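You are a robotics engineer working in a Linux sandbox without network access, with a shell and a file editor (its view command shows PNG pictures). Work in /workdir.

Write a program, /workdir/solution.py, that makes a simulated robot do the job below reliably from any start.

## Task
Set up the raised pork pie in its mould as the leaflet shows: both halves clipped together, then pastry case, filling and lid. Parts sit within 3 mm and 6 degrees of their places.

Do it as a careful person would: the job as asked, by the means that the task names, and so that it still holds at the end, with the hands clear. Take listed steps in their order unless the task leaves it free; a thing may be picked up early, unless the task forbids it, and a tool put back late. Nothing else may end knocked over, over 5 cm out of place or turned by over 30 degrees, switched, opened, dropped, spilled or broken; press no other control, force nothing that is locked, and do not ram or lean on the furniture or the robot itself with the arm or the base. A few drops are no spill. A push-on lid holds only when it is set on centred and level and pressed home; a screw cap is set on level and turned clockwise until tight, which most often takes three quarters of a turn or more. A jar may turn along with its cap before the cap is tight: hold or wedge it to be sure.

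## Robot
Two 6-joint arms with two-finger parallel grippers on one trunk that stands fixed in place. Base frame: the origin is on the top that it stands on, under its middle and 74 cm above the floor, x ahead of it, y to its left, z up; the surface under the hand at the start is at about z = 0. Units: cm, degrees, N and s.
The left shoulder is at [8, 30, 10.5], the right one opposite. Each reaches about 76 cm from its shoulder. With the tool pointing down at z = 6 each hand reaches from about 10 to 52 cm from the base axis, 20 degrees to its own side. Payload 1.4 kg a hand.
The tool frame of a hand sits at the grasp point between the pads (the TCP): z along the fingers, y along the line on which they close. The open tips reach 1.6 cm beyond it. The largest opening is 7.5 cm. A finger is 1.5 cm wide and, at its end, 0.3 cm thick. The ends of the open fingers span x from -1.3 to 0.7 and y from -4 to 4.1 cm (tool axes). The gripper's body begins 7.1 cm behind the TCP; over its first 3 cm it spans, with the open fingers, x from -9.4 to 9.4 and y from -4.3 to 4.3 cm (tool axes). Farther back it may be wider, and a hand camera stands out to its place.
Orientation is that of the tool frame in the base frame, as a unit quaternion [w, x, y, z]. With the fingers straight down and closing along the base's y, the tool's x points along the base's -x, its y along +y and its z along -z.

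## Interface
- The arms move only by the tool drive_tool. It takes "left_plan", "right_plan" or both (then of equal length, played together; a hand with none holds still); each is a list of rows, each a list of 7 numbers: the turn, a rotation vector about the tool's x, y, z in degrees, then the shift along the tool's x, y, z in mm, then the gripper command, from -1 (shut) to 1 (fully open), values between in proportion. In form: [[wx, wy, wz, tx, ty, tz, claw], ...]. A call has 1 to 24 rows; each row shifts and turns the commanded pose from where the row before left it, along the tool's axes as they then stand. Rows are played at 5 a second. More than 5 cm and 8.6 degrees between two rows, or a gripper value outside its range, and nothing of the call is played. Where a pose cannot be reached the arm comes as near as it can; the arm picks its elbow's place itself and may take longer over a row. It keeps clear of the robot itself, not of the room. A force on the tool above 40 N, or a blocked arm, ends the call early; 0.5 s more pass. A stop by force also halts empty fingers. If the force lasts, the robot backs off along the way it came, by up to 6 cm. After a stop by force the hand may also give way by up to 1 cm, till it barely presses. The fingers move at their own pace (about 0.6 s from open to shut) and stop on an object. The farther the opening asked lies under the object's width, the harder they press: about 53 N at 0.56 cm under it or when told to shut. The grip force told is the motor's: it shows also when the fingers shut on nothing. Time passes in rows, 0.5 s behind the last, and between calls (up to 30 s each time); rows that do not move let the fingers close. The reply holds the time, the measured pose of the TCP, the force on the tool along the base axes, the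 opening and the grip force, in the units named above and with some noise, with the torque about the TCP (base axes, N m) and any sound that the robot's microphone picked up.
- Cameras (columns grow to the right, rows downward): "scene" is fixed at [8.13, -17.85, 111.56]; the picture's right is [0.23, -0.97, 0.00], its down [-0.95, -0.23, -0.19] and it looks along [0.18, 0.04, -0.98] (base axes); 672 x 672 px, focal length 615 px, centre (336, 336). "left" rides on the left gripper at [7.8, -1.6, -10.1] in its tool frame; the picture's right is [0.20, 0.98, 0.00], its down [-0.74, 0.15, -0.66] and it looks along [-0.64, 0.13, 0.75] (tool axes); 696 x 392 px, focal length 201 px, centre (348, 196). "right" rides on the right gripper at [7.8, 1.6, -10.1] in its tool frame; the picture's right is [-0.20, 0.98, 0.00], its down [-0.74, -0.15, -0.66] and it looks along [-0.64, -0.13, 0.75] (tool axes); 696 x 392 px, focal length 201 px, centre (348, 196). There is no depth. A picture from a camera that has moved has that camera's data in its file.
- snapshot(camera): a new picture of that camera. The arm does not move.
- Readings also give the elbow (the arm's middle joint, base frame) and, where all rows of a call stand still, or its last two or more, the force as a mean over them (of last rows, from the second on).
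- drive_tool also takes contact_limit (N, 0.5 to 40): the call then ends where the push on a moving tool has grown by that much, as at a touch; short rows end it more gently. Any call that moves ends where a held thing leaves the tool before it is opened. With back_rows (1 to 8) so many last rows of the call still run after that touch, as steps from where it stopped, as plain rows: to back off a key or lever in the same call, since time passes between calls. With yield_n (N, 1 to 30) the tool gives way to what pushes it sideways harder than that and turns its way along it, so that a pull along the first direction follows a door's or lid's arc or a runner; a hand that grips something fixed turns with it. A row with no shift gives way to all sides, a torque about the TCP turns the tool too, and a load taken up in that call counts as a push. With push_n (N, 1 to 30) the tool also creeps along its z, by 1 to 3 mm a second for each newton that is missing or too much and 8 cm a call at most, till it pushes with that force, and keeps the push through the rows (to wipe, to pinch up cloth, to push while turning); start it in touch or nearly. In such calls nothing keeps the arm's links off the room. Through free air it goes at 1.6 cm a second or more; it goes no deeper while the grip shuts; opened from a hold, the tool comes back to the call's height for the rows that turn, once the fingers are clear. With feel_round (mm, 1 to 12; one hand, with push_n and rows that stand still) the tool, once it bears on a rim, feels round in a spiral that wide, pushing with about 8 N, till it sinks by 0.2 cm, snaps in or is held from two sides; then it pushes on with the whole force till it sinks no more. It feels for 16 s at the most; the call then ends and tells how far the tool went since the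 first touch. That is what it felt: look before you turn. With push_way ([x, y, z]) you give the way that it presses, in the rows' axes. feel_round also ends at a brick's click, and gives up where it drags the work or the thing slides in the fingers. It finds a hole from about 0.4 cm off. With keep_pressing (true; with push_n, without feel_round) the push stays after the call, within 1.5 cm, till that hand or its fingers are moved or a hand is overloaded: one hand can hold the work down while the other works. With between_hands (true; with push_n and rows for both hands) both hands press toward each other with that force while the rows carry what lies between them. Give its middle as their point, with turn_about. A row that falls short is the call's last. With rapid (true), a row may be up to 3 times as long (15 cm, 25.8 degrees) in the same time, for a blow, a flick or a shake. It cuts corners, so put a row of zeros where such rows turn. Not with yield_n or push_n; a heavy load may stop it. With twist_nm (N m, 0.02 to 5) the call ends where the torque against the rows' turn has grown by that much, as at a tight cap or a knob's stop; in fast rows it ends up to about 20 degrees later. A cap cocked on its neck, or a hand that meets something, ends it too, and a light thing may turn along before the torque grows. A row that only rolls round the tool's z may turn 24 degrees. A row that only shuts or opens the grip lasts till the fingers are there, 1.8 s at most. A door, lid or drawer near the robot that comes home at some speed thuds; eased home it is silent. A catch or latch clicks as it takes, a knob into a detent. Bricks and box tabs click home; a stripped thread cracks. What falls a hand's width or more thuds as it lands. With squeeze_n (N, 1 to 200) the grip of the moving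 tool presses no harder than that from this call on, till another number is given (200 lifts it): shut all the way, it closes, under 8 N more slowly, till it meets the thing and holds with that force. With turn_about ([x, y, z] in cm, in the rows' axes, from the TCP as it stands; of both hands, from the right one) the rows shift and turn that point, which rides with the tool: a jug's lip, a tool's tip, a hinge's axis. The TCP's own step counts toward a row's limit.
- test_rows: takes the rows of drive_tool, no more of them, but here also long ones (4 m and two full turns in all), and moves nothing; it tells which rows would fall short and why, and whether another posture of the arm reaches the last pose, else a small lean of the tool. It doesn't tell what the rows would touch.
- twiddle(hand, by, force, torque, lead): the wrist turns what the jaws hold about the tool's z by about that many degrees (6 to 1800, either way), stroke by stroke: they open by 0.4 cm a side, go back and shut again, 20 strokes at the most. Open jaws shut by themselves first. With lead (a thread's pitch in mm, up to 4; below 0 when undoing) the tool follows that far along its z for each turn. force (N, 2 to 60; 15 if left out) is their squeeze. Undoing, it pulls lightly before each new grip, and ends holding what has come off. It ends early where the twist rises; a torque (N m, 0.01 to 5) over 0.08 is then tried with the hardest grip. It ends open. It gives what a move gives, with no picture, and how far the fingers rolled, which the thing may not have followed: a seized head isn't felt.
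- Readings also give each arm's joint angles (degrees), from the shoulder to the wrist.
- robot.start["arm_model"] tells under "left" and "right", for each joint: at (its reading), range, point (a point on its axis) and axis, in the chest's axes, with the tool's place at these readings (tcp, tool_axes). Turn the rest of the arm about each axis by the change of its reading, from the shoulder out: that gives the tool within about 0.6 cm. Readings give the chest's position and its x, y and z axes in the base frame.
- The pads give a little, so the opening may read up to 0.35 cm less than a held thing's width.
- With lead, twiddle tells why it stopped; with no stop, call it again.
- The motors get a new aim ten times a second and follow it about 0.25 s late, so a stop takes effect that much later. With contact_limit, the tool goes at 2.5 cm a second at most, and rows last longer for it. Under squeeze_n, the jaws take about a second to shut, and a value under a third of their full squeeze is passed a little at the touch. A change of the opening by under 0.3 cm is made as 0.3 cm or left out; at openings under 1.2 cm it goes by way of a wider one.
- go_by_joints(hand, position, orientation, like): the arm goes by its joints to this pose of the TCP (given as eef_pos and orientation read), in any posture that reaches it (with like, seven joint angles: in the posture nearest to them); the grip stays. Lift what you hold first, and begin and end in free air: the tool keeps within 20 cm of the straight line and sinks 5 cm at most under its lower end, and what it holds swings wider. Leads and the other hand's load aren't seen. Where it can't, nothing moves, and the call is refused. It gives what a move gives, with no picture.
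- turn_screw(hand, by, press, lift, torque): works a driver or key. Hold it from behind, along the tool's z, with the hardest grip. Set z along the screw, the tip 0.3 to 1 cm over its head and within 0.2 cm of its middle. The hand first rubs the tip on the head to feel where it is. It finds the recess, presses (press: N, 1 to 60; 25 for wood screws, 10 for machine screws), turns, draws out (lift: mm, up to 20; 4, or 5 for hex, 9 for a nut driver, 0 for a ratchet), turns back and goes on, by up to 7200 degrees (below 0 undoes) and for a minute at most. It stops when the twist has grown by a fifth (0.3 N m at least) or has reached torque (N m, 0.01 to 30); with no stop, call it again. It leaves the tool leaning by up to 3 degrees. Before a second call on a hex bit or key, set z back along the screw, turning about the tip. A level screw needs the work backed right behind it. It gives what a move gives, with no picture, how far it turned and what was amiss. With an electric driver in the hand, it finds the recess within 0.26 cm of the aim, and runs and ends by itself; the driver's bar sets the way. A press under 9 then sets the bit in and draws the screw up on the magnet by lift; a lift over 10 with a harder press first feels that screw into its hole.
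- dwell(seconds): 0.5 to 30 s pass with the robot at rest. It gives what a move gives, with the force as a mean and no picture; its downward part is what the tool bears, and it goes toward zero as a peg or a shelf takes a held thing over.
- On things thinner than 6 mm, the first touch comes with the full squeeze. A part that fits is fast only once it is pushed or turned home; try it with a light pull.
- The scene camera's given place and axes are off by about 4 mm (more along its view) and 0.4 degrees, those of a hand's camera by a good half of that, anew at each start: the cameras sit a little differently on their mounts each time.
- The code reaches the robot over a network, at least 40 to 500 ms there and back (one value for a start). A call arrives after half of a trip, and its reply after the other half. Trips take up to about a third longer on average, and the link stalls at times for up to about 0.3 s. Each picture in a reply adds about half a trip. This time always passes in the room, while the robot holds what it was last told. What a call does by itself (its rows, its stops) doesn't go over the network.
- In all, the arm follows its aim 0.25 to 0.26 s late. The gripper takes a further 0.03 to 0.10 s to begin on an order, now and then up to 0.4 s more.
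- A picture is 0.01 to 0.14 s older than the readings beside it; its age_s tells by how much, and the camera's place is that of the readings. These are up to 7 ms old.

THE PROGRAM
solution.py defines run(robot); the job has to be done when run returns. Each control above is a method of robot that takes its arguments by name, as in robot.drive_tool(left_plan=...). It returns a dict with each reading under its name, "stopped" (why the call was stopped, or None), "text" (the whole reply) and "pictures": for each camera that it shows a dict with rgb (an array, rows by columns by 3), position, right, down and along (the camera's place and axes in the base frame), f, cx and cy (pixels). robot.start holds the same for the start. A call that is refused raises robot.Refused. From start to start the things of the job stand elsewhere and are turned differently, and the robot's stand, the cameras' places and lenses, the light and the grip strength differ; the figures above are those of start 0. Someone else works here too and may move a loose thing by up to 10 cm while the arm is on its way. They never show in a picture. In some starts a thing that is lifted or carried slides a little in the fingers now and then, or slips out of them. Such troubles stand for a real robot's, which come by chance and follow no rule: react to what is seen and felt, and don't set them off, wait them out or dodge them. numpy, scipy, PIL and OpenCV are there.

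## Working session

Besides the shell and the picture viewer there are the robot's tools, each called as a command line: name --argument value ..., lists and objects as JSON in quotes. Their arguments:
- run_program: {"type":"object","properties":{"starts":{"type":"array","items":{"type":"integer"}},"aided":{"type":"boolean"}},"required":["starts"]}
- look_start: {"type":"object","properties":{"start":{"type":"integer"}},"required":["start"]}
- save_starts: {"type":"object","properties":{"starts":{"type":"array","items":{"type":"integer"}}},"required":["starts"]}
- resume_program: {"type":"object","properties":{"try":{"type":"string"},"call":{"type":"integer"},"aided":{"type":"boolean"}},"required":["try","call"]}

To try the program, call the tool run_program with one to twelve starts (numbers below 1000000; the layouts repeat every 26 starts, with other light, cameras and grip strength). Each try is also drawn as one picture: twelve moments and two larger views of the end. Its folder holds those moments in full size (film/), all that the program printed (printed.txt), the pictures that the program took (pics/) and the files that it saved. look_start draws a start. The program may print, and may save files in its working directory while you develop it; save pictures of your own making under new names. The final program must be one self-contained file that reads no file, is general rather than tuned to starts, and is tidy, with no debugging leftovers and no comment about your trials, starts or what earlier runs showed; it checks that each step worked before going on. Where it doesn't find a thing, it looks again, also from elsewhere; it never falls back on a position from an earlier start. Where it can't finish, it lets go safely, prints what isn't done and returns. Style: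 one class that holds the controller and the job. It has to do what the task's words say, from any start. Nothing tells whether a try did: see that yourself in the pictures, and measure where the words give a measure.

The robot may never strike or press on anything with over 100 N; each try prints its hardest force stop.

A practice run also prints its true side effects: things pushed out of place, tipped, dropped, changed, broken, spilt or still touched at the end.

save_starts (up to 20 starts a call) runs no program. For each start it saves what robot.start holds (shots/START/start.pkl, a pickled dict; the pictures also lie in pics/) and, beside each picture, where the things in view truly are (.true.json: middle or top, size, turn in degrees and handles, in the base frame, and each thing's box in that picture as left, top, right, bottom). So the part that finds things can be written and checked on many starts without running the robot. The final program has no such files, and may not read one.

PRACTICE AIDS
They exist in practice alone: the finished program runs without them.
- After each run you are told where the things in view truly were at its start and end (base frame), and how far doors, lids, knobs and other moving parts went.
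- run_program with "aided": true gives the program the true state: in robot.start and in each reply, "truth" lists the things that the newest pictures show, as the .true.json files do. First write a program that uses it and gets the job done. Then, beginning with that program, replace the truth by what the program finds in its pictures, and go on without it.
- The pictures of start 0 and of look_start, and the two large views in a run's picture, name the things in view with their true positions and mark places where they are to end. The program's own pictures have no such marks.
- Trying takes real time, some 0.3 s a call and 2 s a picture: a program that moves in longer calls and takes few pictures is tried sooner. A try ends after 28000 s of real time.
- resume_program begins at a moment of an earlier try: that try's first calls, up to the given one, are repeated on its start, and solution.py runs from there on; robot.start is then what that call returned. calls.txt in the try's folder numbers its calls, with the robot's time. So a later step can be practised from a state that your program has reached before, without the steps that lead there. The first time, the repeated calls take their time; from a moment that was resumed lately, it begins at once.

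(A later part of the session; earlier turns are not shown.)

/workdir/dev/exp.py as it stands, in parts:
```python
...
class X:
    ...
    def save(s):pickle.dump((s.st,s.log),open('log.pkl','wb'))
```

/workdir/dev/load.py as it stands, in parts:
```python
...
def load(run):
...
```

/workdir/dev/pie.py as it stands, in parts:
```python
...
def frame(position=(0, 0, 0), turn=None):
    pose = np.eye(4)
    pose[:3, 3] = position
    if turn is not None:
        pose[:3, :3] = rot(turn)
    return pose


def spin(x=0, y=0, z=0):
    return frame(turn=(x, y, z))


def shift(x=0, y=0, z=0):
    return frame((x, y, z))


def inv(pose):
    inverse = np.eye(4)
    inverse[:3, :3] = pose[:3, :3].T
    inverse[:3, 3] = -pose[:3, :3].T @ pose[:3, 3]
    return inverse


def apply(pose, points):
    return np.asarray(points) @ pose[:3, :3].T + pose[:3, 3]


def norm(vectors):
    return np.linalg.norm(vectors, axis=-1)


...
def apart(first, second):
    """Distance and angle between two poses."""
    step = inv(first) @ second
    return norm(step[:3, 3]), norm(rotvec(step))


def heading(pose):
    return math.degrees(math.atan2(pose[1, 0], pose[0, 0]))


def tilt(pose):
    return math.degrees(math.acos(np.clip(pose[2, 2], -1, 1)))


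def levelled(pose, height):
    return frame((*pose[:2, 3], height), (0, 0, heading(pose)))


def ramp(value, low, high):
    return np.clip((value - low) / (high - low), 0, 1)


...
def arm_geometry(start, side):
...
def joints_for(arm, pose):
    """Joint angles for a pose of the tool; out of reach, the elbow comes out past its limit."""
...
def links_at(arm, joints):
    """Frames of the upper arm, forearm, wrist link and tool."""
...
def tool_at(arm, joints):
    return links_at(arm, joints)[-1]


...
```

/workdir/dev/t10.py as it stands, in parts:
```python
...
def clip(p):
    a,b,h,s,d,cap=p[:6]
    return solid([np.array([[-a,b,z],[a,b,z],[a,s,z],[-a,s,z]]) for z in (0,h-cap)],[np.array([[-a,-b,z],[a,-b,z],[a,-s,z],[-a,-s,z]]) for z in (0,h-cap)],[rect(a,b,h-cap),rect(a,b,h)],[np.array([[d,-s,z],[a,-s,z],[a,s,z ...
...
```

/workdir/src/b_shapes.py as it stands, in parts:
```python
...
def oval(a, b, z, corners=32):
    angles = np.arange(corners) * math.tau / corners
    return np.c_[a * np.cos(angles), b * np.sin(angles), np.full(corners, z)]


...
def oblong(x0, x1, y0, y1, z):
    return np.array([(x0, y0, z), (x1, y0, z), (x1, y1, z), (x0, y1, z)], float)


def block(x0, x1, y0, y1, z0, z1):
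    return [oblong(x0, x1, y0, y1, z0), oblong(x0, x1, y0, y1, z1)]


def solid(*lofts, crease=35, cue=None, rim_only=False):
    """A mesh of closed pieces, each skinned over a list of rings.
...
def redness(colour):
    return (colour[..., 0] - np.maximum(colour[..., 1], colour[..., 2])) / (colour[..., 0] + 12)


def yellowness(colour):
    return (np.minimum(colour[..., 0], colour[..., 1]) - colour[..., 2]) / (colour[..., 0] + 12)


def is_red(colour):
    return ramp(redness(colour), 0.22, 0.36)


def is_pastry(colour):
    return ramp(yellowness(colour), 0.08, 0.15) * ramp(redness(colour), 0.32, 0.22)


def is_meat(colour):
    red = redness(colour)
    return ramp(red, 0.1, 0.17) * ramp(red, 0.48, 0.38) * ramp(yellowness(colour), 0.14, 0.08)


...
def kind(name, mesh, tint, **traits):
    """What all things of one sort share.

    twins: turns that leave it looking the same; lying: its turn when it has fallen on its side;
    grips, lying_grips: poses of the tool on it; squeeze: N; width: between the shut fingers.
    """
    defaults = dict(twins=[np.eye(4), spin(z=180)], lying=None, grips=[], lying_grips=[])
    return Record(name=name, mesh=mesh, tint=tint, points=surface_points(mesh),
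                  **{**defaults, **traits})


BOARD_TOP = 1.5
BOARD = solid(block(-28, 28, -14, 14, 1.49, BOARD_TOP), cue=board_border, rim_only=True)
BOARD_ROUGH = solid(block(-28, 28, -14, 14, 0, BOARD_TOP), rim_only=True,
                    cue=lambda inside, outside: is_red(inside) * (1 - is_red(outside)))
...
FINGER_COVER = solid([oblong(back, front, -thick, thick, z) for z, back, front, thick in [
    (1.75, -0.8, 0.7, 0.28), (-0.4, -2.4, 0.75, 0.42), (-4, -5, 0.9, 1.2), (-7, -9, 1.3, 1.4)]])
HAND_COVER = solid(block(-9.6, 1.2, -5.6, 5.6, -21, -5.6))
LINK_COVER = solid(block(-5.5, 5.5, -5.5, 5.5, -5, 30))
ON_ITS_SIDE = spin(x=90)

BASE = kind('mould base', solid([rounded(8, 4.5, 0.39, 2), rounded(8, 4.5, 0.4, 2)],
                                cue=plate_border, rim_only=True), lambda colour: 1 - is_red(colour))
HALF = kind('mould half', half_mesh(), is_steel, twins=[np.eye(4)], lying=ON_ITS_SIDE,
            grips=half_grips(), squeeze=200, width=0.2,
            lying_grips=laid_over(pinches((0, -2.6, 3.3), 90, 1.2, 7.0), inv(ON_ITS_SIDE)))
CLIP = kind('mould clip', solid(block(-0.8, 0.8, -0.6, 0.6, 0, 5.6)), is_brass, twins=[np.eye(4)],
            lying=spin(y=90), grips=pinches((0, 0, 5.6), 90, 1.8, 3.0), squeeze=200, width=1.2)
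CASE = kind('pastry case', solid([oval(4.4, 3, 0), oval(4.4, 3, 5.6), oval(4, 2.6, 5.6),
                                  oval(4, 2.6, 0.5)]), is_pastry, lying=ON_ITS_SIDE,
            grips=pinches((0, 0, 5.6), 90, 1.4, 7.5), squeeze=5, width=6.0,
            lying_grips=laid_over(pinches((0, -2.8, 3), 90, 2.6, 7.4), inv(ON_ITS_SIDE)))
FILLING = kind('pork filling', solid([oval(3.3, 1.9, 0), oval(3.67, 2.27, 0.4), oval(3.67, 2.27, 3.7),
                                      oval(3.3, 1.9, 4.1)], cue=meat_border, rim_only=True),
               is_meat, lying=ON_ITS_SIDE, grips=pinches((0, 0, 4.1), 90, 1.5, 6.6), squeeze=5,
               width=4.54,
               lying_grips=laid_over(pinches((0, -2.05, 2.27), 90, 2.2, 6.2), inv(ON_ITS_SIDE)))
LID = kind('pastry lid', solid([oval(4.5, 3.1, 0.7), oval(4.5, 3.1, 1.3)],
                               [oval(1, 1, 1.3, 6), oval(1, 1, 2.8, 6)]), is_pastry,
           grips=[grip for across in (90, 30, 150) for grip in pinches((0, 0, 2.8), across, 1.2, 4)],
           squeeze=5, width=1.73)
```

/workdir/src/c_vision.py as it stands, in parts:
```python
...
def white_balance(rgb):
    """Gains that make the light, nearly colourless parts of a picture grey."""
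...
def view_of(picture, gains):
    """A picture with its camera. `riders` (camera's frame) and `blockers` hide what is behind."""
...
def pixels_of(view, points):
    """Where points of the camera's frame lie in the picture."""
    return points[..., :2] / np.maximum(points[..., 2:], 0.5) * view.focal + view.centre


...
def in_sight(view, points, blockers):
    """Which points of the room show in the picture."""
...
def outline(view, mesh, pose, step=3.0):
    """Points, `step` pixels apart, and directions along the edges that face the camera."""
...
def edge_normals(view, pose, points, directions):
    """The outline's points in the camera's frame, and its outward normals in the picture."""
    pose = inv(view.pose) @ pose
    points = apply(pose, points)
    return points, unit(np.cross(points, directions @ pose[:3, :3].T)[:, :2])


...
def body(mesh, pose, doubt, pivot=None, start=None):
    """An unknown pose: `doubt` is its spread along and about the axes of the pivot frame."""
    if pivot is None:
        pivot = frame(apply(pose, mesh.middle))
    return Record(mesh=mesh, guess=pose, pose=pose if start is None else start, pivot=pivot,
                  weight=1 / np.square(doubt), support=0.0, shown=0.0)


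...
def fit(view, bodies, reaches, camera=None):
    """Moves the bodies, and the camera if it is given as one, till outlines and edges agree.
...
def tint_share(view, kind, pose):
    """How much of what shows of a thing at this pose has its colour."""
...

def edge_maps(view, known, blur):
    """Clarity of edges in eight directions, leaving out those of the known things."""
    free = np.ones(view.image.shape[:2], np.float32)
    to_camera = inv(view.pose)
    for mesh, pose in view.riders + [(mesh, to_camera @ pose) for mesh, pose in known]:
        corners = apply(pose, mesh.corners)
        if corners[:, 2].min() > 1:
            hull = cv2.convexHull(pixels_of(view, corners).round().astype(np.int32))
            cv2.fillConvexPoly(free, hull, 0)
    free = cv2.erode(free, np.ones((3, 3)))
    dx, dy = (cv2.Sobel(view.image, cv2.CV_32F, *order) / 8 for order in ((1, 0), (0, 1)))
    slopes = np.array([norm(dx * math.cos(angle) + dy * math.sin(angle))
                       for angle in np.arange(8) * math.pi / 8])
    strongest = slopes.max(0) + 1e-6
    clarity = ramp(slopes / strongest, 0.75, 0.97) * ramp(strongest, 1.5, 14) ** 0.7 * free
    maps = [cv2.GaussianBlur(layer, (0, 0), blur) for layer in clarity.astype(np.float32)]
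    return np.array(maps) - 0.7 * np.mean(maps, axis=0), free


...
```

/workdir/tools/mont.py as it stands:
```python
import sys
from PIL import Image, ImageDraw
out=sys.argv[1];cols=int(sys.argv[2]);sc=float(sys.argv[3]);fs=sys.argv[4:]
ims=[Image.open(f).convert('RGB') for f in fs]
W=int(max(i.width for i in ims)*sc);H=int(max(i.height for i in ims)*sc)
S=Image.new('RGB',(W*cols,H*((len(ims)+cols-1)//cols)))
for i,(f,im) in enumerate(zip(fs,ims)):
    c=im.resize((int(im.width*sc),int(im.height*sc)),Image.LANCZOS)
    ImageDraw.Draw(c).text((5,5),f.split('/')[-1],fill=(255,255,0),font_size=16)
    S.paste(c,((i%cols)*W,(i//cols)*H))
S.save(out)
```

```bash
cd /workdir; python3 tools/mont.py /tmp/a.png 2 1.2 shots/38/pics/000_scene.png shots/12/pics/000_scene.png; grep -l "pie box" shots/*/pics/*.true.json; cat shots/38/pics/000_scene.true.json | head -c 1800
```

```text
shots/38/pics/000_left.true.json
shots/38/pics/000_right.true.json
shots/38/pics/000_scene.true.json
{"time_s": 0.0, "things": [{"name": "mould half", "centre": [30.2, 2.8, 4.1], "size": [13.2, 3.3, 5.2], "yaw": 110.0, "tilt": 0, "foot_top_z": [1.5, 6.7], "box": [273, 384, 303, 432]}, {"name": "mould half", "centre": [46.8, -2.6, 4.1], "size": [13.2, 3.3, 5.2], "yaw": -94.0, "tilt": 0, "foot_top_z": [1.5, 6.7], "box": [248, 353, 292, 390]}, {"name": "mould clip", "centre": [24.5, -9.0, 4.3], "size": [1.6, 1.2, 5.6], "yaw": -90.0, "tilt": 0, "foot_top_z": [1.5, 7.1], "box": [342, 387, 350, 410]}, {"name": "mould clip", "centre": [24.5, -35.0, 4.3], "size": [1.6, 1.2, 5.6], "yaw": -90.0, "tilt": 0, "foot_top_z": [1.5, 7.1], "box": [415, 343, 424, 365]}, {"name": "pastry case", "centre": [46.2, -31.3, 4.3], "size": [8.8, 6.0, 5.6], "yaw": -60.0, "tilt": 0, "foot_top_z": [1.5, 7.1], "box": [339, 306, 363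, 341]}, {"name": "pork filling", "centre": [22.9, -27.6, 3.6], "size": [7.4, 4.6, 4.1], "yaw": 38.0, "tilt": 0, "foot_top_z": [1.5, 5.6], "box": [389, 361, 419, 383]}, {"name": "pastry lid", "centre": [33.5, -42.0, 3.7], "size": [9.2, 6.4, 2.8], "yaw": -90.0, "tilt": 0, "foot_top_z": [2.3, 5.1], "box": [398, 322, 428, 341]}, {"name": "mould base", "centre": [34.0, -22.0, 1.9], "size": [16.0, 9.0, 0.7], "yaw": -90.0, "tilt": 0, "foot_top_z": [1.5, 2.2], "box": [326, 348, 388, 387]}, {"name": "red prep board", "centre": [34.0, -22.0, 1.8], "size": [56.0, 28.0, 3.5], "yaw": -90.0, "tilt": 0, "foot_top_z": [0.0, 3.5], "box": [243, 303, 470, 448]}, {"name": "pork pie leaflet", "centre": [64.3, -24.7, 13.3], "size": [42.0, 19.3, 26.5], "yaw": -85.0, "tilt": 0, "foot_top_z": [0.0, 26.5], "box": [211, 200, 364, 364]}, {"name": "pie box leaflet", "centre": [38.0, 36.9, -22.7], "size": [42.0, 19.3, 26.5], "yaw": 0.0, "tilt": 0, "foot_top_z": [-36.0, -9.5], "box": [95, 540, 203, 654]
```

View /tmp/a.png

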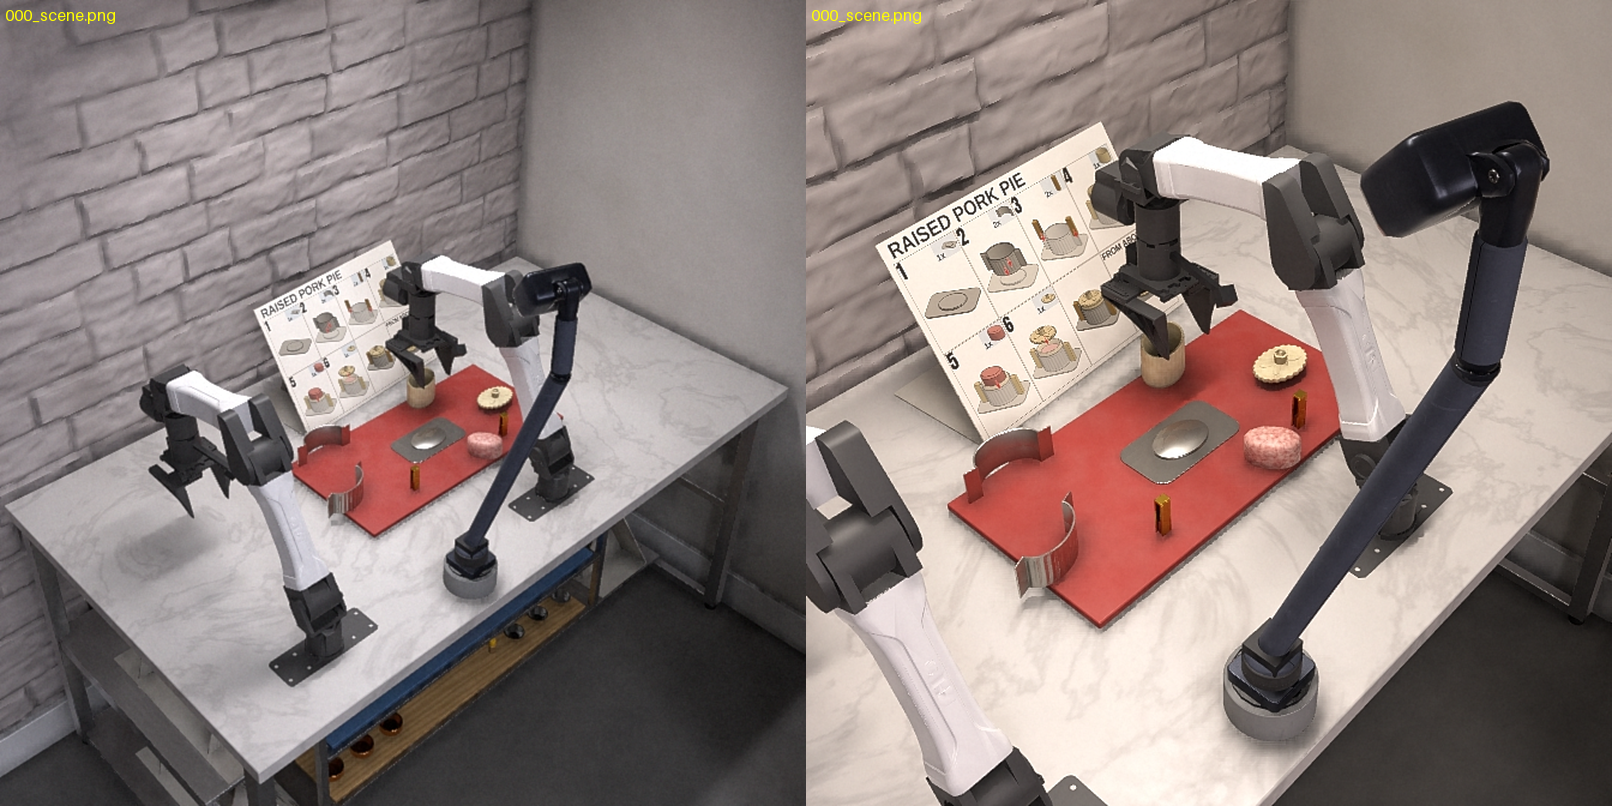

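```bash
cd /workdir/src; python3 - <<'E'
s=open('b_shapes.py').read()
s=s.replace("ramp(redness(colour), 0.22, 0.36)","ramp(redness(colour), 0.24, 0.36)")
s=s.replace("ramp(yellowness(colour), 0.08, 0.15) * ramp(redness(colour), 0.32, 0.22)","ramp(yellowness(colour), 0.07, 0.12) * ramp(redness(colour), 0.28, 0.18)")
s=s.replace("ramp(red, 0.1, 0.17) * ramp(red, 0.48, 0.38) * ramp(yellowness(colour), 0.14, 0.08)","ramp(red, 0.08, 0.14) * ramp(red, 0.41, 0.33) * ramp(yellowness(colour), 0.12, 0.07)")
open('b_shapes.py','w').write(s)
s=open('c_vision.py').read()
i=s.index('def edge_maps');s=s[:i]+'''def unexplained(view, known, board):
    """A mask of the picture without the known things and the board's border."""
    mask = np.ones(view.image.shape[:2], np.float32)
    to_camera = inv(view.pose)
    for mesh, pose in view.riders + [(mesh, to_camera @ pose) for mesh, pose in known]:
        corners = apply(pose, mesh.corners)
        if corners[:, 2].min() > 1:
            hull = cv2.convexHull(pixels_of(view, corners).round().astype(np.int32))
            cv2.fillConvexPoly(mask, hull, 0)
    border = apply(to_camera @ board, outline(view, BOARD_ROUGH, board, step=1.5)[0])
    for pixel in pixels_of(view, border[border[:, 2] > 1]).round().astype(int).tolist():
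        cv2.circle(mask, pixel, 1, 0, -1)
    return cv2.erode(mask, np.ones((3, 3)))


def edge_maps(view, mask, blur):
    """How clear the edges are in each of eight directions."""
    dx, dy = (cv2.Sobel(view.image, cv2.CV_32F, *order) / 8 for order in ((1, 0), (0, 1)))
    slopes = np.array([norm(dx * math.cos(angle) + dy * math.sin(angle))
                       for angle in np.arange(8) * math.pi / 8])
    strongest = slopes.max(0) + 1e-6
    clarity = ramp(slopes / strongest, 0.75, 0.97) * ramp(strongest, 2, 16) ** 0.7 * mask
    return np.array([cv2.GaussianBlur(layer, (0, 0), blur) for layer in clarity.astype(np.float32)])


def likely_poses(view, kind, spots, mask, ground, count):
    """The poses near the spots, standing or lying, that best explain edges and colours."""
    to_camera = inv(view.pose)
    scale = view.focal / norm(np.mean(spots, axis=0) - view.pose[:3, 3])
    edges = edge_maps(view, mask, blur=max(1.0, 0.22 * scale))
    tint = kind.tint(view.image) * mask
    limits = np.array(tint.shape[::-1]) - 1

    def lookup(points, offsets):
        pixels = pixels_of(view, points + (offsets @ to_camera[:3, :3].T)[:, None])
        return tuple(np.clip(pixels.round().astype(int), 0, limits).transpose(2, 0, 1)[::-1])

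    promise = (cv2.GaussianBlur(edges.sum(0), (0, 0), 2 * scale)
               * cv2.GaussianBlur(tint, (0, 0), 2 * scale))
    promise = promise[lookup(apply(to_camera, [(0, 0, 3)]), spots)][:, 0]
    edges -= 0.7 * edges.mean(0)
    grid = np.array([(x, y, 0) for x in np.arange(-1.8, 2, 0.4) for y in np.arange(-1.8, 2, 0.4)])
    inner = kind.points[::len(kind.points) // 25]
    rests = [(np.eye(4), 360 // len(kind.twins))]
    if kind.lying is not None:
        rests.append((kind.lying, 180))
    found = []
    for spot, (rest, span) in itertools.product(spots[np.argsort(-promise)[:4 * count]], rests):
        rest = rest @ frame(-kind.mesh.middle)
        rest = shift(z=-apply(rest, kind.mesh.corners)[:, 2].min()) @ rest
        offsets = grid + np.outer(ground(spot + grid) - spot[2], (0, 0, 1))
        for yaw in range(0, span, 10):
            pose = frame(spot, (0, 0, yaw)) @ rest
            points, normals = edge_normals(view, pose, *outline(view, kind.mesh, pose, 0.6 * scale))
            layers = np.round(np.arctan2(*normals.T[::-1]) * 8 / math.pi).astype(int) % 8
            scores = edges[(layers, *lookup(points, offsets))].sum(1) / max(len(points), 1)
            scores *= 0.1 + tint[lookup(apply(to_camera @ pose, inner), offsets)].mean(1)
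            found.append((scores.max(), frame(offsets[scores.argmax()]) @ pose))
    best = []
    for _, pose in sorted(found, key=lambda entry: -entry[0]):
        if all(gap > 1.5 or angle > 25 for gap, angle in (apart(pose, other) for other in best)):
            best.append(pose)
            if len(best) == count:
                break
    return best


def best_fit(view, kind, guesses, doubt):
    """The guess that fits the picture best, refined, with a `rating` between 0 and 1."""
    scale = view.focal / norm(guesses[0][:3, 3] - view.pose[:3, 3])
    reaches = np.maximum(1, doubt[0] * scale * np.array([1, 0.7, 0.5, 0.35, 0.25, 0.15, 0, 0]))
    bodies = [body(kind.mesh, guess, doubt) for guess in guesses]
    for one in bodies:
        fit(view, [one], reaches)
        one.rating = (one.support * min(1, one.shown / 0.6)
                      * min(1, tint_share(view, kind, one.pose) / kind.tinted))
    return max(bodies, key=lambda one: one.rating)


'''
open('c_vision.py','w').write(s)
s=open('b_shapes.py').read()
s=s.replace("lying=None, grips=[], lying_grips=[])","tinted=0.8, lying=None, grips=[], lying_grips=[])")
s=s.replace("is_brass, twins=[np.eye(4)],","is_brass, twins=[np.eye(4)], tinted=0.3,")
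open('b_shapes.py','w').write(s)
E
cat > d_see.py <<'E'
# ---------------------------------------------------------------- the job

PEGS = [shift(-13, -9.5, BOARD_TOP), shift(13, -9.5, BOARD_TOP)]  # on the board, as the clips stand
LID_REST = shift(20, -0.5, BOARD_TOP + 0.8)
ROUGH = (0.6, 0.6, 0.3, 5, 5, 8)  # spreads of a pose: cm along and degrees about x, y, z
CLOSE = (0.3, 0.3, 0.2, 3, 3, 4)
FLAT = (0.3, 0.3, 0.01, 0.05, 0.05, 3)
SURE = 0.3  # the rating from which a thing counts as seen


class Setback(Exception):
    """A step did not work; the job looks again and goes on from what it finds."""


class PieMaker:
    """Drives the two arms and does the job."""

    def __init__(self, robot):
        self.robot = robot
        self.gains = {camera: white_balance(picture['rgb'])
                      for camera, picture in robot.start['pictures'].items()}
        self.hands = [self.new_hand(side) for side in ('right', 'left')]
        self.board = None
        self.base = Record(kind=BASE, pose=None, placed=False)
        self.parts = [Record(kind=sort, pose=None, placed=False)
                      for sort in (HALF, HALF, CLIP, CLIP, CASE, FILLING, LID)]

    def new_hand(self, side):
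        """An arm's state. True joints = read + offset; read joints settle at aim + sag."""
        start = self.robot.start
        hand = Record(side=side, arm=arm_geometry(start, side), offset=np.zeros(6), sag=np.zeros(6),
                      opening=7.5, part=None, hold=None, mounts=[])
        self.take_readings(hand, start)
        hand.aim = hand.read.copy()
        camera = view_of(start['pictures'][side], self.gains[side])
        hand.mount = hand.given_mount = inv(hand.pose) @ camera.pose
        return hand

    def take_readings(self, hand, reply):
        pose = frame(reply[hand.side + '_eef_pos'])
        pose[:3, :3] = Rotation.from_quat(np.roll(reply[hand.side + '_orientation'], -1)).as_matrix()
        hand.read = joints_for(hand.arm, pose)
        hand.pose = tool_at(hand.arm, hand.read + hand.offset)
        hand.width = reply[hand.side + '_gripper_width']
        hand.force = np.array(reply[hand.side + '_force'])

    # ------------------------------------------------------------ seeing

    def snapshot(self, camera):
        return view_of(self.robot.snapshot(camera=camera)['pictures'][camera], self.gains[camera])

    def ground(self, points):
        """Height of the board or the table under each point."""
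        over_board = (np.abs(apply(inv(self.board), points)[..., :2]) < (28, 14)).all(-1)
        return over_board * BOARD_TOP

    def standing(self, leave_out=()):
        """The parts that are known and not in a hand."""
        return [part for part in [self.base] + self.parts if part.pose is not None
                and not any(part is other for other in [*leave_out, *(h.part for h in self.hands)])]

    def robot_covers(self, looking=None):
        """Rough shapes of the arms and the camera's pole, for what they hide."""
        covers = [(POLE, np.eye(4))]
        for hand in self.hands:
            upper, fore, _, tool = links_at(hand.arm, hand.read + hand.offset)
            covers += [(FOOT_COVER, frame(hand.arm.foot)), (LINK_COVER, upper)]
            if hand is not looking:
                covers += [(LINK_COVER, fore)] + [(m, tool @ at) for m, at in self.hand_covers(hand)]
        return covers

    @staticmethod
    def hand_covers(hand):
        return [(HAND_COVER, np.eye(4))] + [(FINGER_COVER, shift(y=side * (hand.width / 2 + 0.15)))
                                            for side in (1, -1)]

    def focus(self, view, parts):
        """Lets all but these parts count as hiding what is behind them."""
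        view.blockers = view.covers + [(part.kind.mesh, part.pose) for part in self.standing(parts)]

    def find_board(self, view):
        """The red board's pose from a picture, or None."""
        red = cv2.morphologyEx((is_red(view.image) > 0.9).astype(np.uint8), cv2.MORPH_OPEN,
                               np.ones((7, 7)))
        count, labels, stats, _ = cv2.connectedComponentsWithStats(red)
        if count < 2:
            return None
        areas = stats[1:, cv2.CC_STAT_AREA]
        rows, columns = np.nonzero(np.isin(labels, 1 + np.flatnonzero(areas > 0.06 * areas.max())))
        rays = np.c_[(np.c_[columns, rows] - view.centre) / view.focal, np.ones(len(rows))]
        rays = rays @ view.pose[:3, :3].T
        points = view.pose[:3, 3] + rays * (BOARD_TOP - view.pose[2, 3]) / rays[:, 2:]
        centre, size, angle = cv2.minAreaRect(points[:, :2].astype(np.float32))
        angle = (angle + 90 * (size[0] < size[1])) % 180 - 180
        guesses = [frame((*centre, 0), (0, 0, angle + turn)) @ shift(x=x, y=y) for turn in (0, -4, 4)
                   for x in (0, max(size) / 2 - 28, 28 - max(size) / 2)
                   for y in (0, min(size) / 2 - 14, 14 - min(size) / 2)]
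        bodies = [body(BOARD_ROUGH, guess, (3, 3, 1, 0.3, 0.3, 5)) for guess in guesses]
        for one in bodies:
            fit(view, [one], (8, 6, 4, 3, 2, 1.5))
        best = max(bodies, key=lambda one: one.support)
        return levelled(best.pose, 0) if best.support > 0.25 else None

    def register(self, view, camera, parts=(), doubt=FLAT):
        """Corrects the camera's pose by the board, and fits these parts along with it."""
        fixed = np.full(6, 1e-3)
        self.focus(view, [self.base] if self.base.pose is not None else [])
        fit(view, [body(BOARD_ROUGH, self.board, fixed)], (12, 10, 8, 6, 4, 3), camera)
        self.focus(view, parts)
        board = body(BOARD, self.board, fixed)
        fit(view, [board], (2, 1.5, 1), camera)
        bodies = [body(part.kind.mesh, part.pose, doubt) for part in parts]
        if bodies:
            fit(view, [board] + bodies, (3, 2, 1.5, 1, 1, 1), camera)
        return board, bodies

    def scene_view(self):
        view = self.snapshot('scene')
        view.blockers = view.covers = self.robot_covers()
        if self.board is None:
            self.board = self.find_board(view)
        if self.board is None:
            raise Setback('the board is not in sight')
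        self.register(view, body(BOARD, view.pose, (0.7, 0.7, 0.7, 0.5, 0.5, 0.5), view.pose))
        return view

    def tipped_over_edge(self, sort, pose):
        """The poses that a standing thing would have if it had tipped over the board's edge."""
        poses = []
        for turn, edge in ((0, 28), (90, 14), (180, 28), (270, 14)):
            hinge = self.board @ spin(z=turn) @ shift(x=edge, z=BOARD_TOP)
            level = inv(hinge) @ levelled(pose, BOARD_TOP)
            out = apply(level, sort.mesh.corners)[:, 0]
            if tilt(pose) < 30 and out.max() > 2.5 and out.min() < 0.5 and abs(level[1, 3]) < 46 - edge:
                angle = math.degrees(math.asin(BOARD_TOP / out.max()))
                poses += [hinge @ shift(x=x) @ spin(y=angle) @ level for x in (0, -1.2)]
        return poses

    def search(self, view, part, centre, radius):
        """Looks for a part all round a point; gives its best fit, or None."""
        steps = np.arange(-radius, radius + 1, 4.0)
        spots = np.array([(centre[0] + x, centre[1] + y, 0) for x in steps for y in steps])
        spots[:, 2] = self.ground(spots)
        spots = spots[(spots[:, 0] > 8) & (apply(inv(self.board), spots)[:, 1] < 17)]
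        self.focus(view, [part])
        spots = spots[in_sight(view, spots + (0, 0, 3), view.covers)]
        if not len(spots):
            return None
        mask = unexplained(view, view.blockers, self.board)
        guesses = likely_poses(view, part.kind, spots, mask, self.ground, 8 if radius > 8 else 4)
        guesses += [pose for guess in guesses for pose in self.tipped_over_edge(part.kind, guess)]
        return best_fit(view, part.kind, guesses, ROUGH)

    def first_guess(self, part):
        """Where the board has a place for a part, else None."""
        if part.kind is CLIP:
            return self.board @ PEGS[part is self.parts[3]]
        if part.kind is LID:
            return self.board @ LID_REST
        return self.board @ shift(z=BOARD_TOP) if part.kind is BASE else None

    def take_stock(self, view):
        """Checks every loose part in a picture, and searches for those that are missing."""
        loose = [part for part in [self.base] + self.parts[::-1] if not part.placed]
        for part in loose:
            guess = part.pose if part.pose is not None else self.first_guess(part)
            if guess is None:
                continue
            self.focus(view, [part])
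            found = best_fit(view, part.kind, [guess], CLOSE)
            if found.rating >= SURE:
                if part.pose is None or apart(part.pose, found.pose)[0] > 0.8:
                    part.pose = found.pose
            elif found.shown > 0.7:
                part.pose = None
        for part in loose:
            if part.pose is None:
                found = self.search(view, part, self.board[:3, 3], 44)
                if found and found.rating >= SURE:
                    part.pose = found.pose

E
python3 - <<'E'
s=open('b_shapes.py').read()
s=s.replace("ON_ITS_SIDE = spin(x=90)","FOOT_COVER = solid(block(-5, 5, -5.5, 5.5, -10.5, 0), block(-5, 5, -11, 11, -10.5, -10))\nPOLE = solid([oval(5.5, 5.5, 0, 12), oval(5.5, 5.5, 6, 12)], [oval(3, 3, 6, 8), oval(3, 3, 70, 8)])\nON_ITS_SIDE = spin(x=90)")
open('b_shapes.py','w').write(s)
E
cat > ../build.sh <<'E'
#!/bin/sh
cd /workdir/src && cat [a-z]_*.py > ../dev/pie.py
E
chmod +x ../build.sh; ../build.sh; cd ../dev; cat > dbg.py <<'E'
from pie import *
from PIL import Image
np.set_printoptions(precision=2,suppress=True,linewidth=200)
def draw(v,items,sc=2,box=None,text=''):
    im=cv2.resize(np.clip(v.image,0,255).astype(np.uint8),None,fx=sc,fy=sc,interpolation=cv2.INTER_CUBIC)
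    for m,T,*col in items:
        P,D=outline(v,m,T,2.5);P=apply(T,P);P=P[in_sight(v,P,[(a,b) for a,b,*_ in items if b is not T])]
        for q in (pixels_of(v,apply(inv(v.pose),P))+.5)*sc-.5:
            cv2.circle(im,(int(round(q[0]*16)),int(round(q[1]*16))),10 if sc<4 else 18,col[0] if col else (0,255,0),-1,cv2.LINE_AA,4)
    if box is not None: im=np.ascontiguousarray(im[int(box[1]*sc):int(box[3]*sc),int(box[0]*sc):int(box[2]*sc)])
    if text:cv2.putText(im,text,(4,18),0,.6,(0,0,0),4);cv2.putText(im,text,(4,18),0,.6,(255,255,0),1)
    return im
def sheet(ims,cols,out):
    H=max(i.shape[0] for i in ims);W=max(i.shape[1] for i in ims)
    S=np.zeros((H*((len(ims)+cols-1)//cols),W*cols,3),np.uint8)
    for k,i in enumerate(ims):S[k//cols*H:k//cols*H+i.shape[0],k%cols*W:k%cols*W+i.shape[1]]=i
    Image.fromarray(S).save(out)
def vs_truth(m,part,things):
    """position error (cm, board-relative), yaw error, (tilt, true tilt)"""
    b=[t for t in things if 'board' in t['name']]
    A=frame((*b[0]['centre'][:2],0),(0,0,b[0]['yaw']))@inv(m.board) if b else np.eye(4)
    P=A@part.pose;mid=part.kind.mesh.middle.copy()
    if part.kind is LID:mid[2]=1.4
    c=apply(P,mid);ts=[t for t in things if t['name']==part.kind.name]
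    if not ts:return None
    t=min(ts,key=lambda t:norm(c-t['centre']));per=360 if part.kind in(HALF,CLIP) and t['tilt']<60 else 180
    return c-t['centre'],(heading(P)-t['yaw']+per/2)%per-per/2,(round(tilt(P)),t['tilt'])
E
cat > t_scene.py <<'E'
import sys,pickle,json,time
from dbg import *
class Fake:
    def __init__(s,st):s.start=st
    def snapshot(s,camera):return s.start
for s in map(int,sys.argv[1:]):
    st=pickle.load(open(f'../shots/{s}/start.pkl','rb'));th=json.load(open(f'../shots/{s}/pics/000_scene.true.json'))['things']
    m=PieMaker(Fake(st));t=time.time()
    try:v=m.scene_view()
    except Setback as e:print(s,e);continue
    m.take_stock(v);out=[];good=[]
    for p in [m.base]+m.parts:
        n=p.kind.name.split()[1]
        if p.pose is None:out.append(n+' MISSING');continue
        m.focus(v,[p]);r=best_fit(v,p.kind,[p.pose],CLOSE).rating;e=vs_truth(m,p,th);good.append('%.2f'%r)
        if e and (norm(e[0])>.9 or abs(e[1])>8 or abs(e[2][0]-e[2][1])>9):out.append(f'{n} {e[0]} {e[1]:.0f} {e[2]} r{r:.2f}')
    print(s,'%.0fs'%(time.time()-t),' '.join(good),'|','; '.join(out),flush=True)
    q=pixels_of(v,apply(inv(v.pose)@m.board,oblong(-38,38,-22,18,0)));lo=np.maximum(q.min(0),0);hi=q.max(0)
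    im=draw(v,[(BOARD,m.board,(0,255,255))]+[(p.kind.mesh,p.pose) for p in m.standing()],2,(*lo,*hi),str(s));cv2.imwrite(f'/tmp/sc_{s}.png',im[...,::-1])
E
export OMP_NUM_THREADS=1 OPENBLAS_NUM_THREADS=1; (python3 t_scene.py $(seq 0 19) > /tmp/o1 2>&1 & python3 t_scene.py $(seq 20 39) > /tmp/o2 2>&1; wait); cat /tmp/o1 /tmp/o2
```

```text
0 7s 0.90 0.58 0.58 0.79 0.57 0.71 0.71 | filling MISSING
1 7s 0.86 0.39 0.66 0.66 0.58 0.71 0.57 0.62 | half [-23.38   1.53  -0.94] -37 (87, 0) r0.39
2 9s 0.88 0.58 0.58 0.82 0.45 0.69 0.00 | clip [ 9.78 -3.71  0.01] 149 (1, 0) r0.45; filling MISSING; lid [15.71  5.28 -3.  ] -87 (5, 0) r0.00
3 8s 0.72 0.63 0.65 0.59 0.48 0.32 | clip MISSING; case [-0.69 -1.45  0.18] -68 (90, 0) r0.48; filling MISSING
4 7s 0.90 0.65 0.69 0.84 0.59 0.70 0.52 0.67 | 
5 7s 0.37 0.59 0.63 0.58 0.54 0.51 0.74 | case MISSING
6 7s 0.92 0.58 0.59 0.69 0.76 0.73 0.49 0.68 | 
7 7s 0.86 0.62 0.61 0.65 0.57 0.68 0.68 | filling MISSING
8 7s 0.78 0.63 0.70 0.64 0.62 0.79 0.70 0.76 | filling [0.16 0.3  0.06] -38 (21, 23) r0.70
9 8s 0.91 0.33 0.64 0.64 0.61 0.69 0.66 0.62 | half [  7.56 -20.35  -1.48] -122 (2, 0) r0.33; filling [ 0.1  -0.17 -1.52] 4 (1, 0) r0.66
10 8s 0.93 0.52 0.73 0.76 0.70 0.77 0.69 | half [-0.76  0.    0.3 ] 1 (1, 19) r0.52; filling MISSING
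11 8s 0.91 0.62 0.65 0.62 0.63 0.72 0.37 0.68 | filling [-0.29 -0.9  -0.01] 8 (32, 0) r0.37
12 10s 0.77 0.65 0.68 0.57 0.48 0.43 | half [ 1.48 -1.05 -1.51] -3 (2, 0) r0.68; clip MISSING; case [ 0.73 -1.08  0.24] 11 (94, 0) r0.48; filling MISSING; lid [13.36  9.82 -1.53] 30 (2, 0) r0.43
13 8s 0.92 0.48 0.71 0.67 0.64 0.79 0.72 | half [ 0.94  0.09 -1.22] 1 (4, 15) r0.48; filling MISSING
14 7s 0.90 0.65 0.67 0.78 0.46 0.78 0.60 0.62 | 
15 8s 0.90 0.66 0.67 0.72 0.75 0.74 0.65 0.64 | 
16 8s 0.91 0.66 0.64 0.63 0.59 0.75 0.47 0.72 | filling [-0.01 -0.41 -0.3 ] -12 (18, 24) r0.47
17 8s 0.92 0.45 0.63 0.79 0.62 0.75 0.66 | half [-0.38  0.31 -1.09] 0 (0, 14) r0.45; filling MISSING
18 9s 0.90 0.54 0.63 0.57 0.55 0.71 0.47 0.62 | half [-2.16  0.72 -0.96] 36 (3, 10) r0.54
19 8s 0.89 0.57 0.64 0.63 0.64 0.72 0.56 0.60 | 
20 8s 0.92 0.47 0.67 0.77 0.76 0.66 0.66 | half [-0.52 -0.8   0.16] -0 (15, 20) r0.47; clip MISSING
21 7s 0.90 0.36 0.65 0.63 0.58 0.61 0.52 0.61 | half [ 0.38 -2.92  0.91] 13 (1, 90) r0.36
22 8s 0.93 0.65 0.67 0.72 0.76 0.68 | clip MISSING; filling MISSING
23 7s 0.88 0.38 0.58 0.68 0.62 0.74 0.60 0.58 | 
24 7s 0.92 0.70 0.72 0.72 0.65 0.74 0.74 | filling MISSING
25 9s 0.91 0.61 0.62 0.64 0.56 0.37 0.18 | clip [ 18.74 -11.53   0.02] -115 (0, 0) r0.56; case [ 0.14  0.64 -0.01] -26 (2, 0) r0.37; filling MISSING; lid [14.47 -2.79 -3.03] -52 (6, 0) r0.18
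26 7s 0.91 0.55 0.63 0.63 0.63 0.73 0.37 0.67 | filling [-0.44 -0.3  -0.24] -22 (2, 90) r0.37
27 9s 0.93 0.37 0.68 0.76 0.77 0.52 0.60 | half [ 6.43  3.09 -1.48] -7 (3, 0) r0.37; clip MISSING
28 7s 0.90 0.68 0.68 0.72 0.66 0.76 0.70 | filling MISSING
29 7s 0.54 0.64 0.65 0.65 0.79 0.57 0.71 | case MISSING
30 8s 0.91 0.69 0.72 0.64 0.58 0.73 0.57 0.66 | 
31 8s 0.36 0.66 0.64 0.60 0.54 0.68 | base [-18.5   19.9   -1.85] -0 (1, 0) r0.36; half MISSING; case MISSING
32 8s 0.91 0.56 0.60 0.68 0.69 0.70 0.55 0.66 | 
33 8s 0.92 0.63 0.67 0.71 0.61 0.75 0.66 0.67 | 
34 8s 0.81 0.62 0.65 0.72 0.63 0.77 0.50 0.74 | filling [ 0.15 -0.43 -0.68] -21 (3, 23) r0.50
35 8s 0.89 0.36 0.66 0.73 0.64 0.72 0.66 0.68 | half [-26.   -14.99  -1.49] -168 (1, 0) r0.36; filling [ 0.14 -0.32 -1.5 ] 3 (2, 0) r0.66
36 8s 0.92 0.53 0.68 0.62 0.66 0.73 0.56 0.71 | half [-0.83  0.13  0.3 ] 0 (2, 19) r0.53; filling [-0.14 -1.18 -0.06] -21 (1, 0) r0.56
37 8s 0.91 0.68 0.70 0.65 0.65 0.77 0.69 | filling MISSING
38 9s 0.68 0.28 0.64 0.66 0.46 0.32 | half [-17.53 -65.38  -2.42] -139 (90, 0) r0.28; clip MISSING; case [ 1.58 -1.34  0.  ] 38 (1, 0) r0.46; filling MISSING; lid [13.61  9.93 -1.49] 37 (1, 0) r0.32
39 8s 0.91 0.47 0.67 0.62 0.59 0.71 0.70 | filling MISSING
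```

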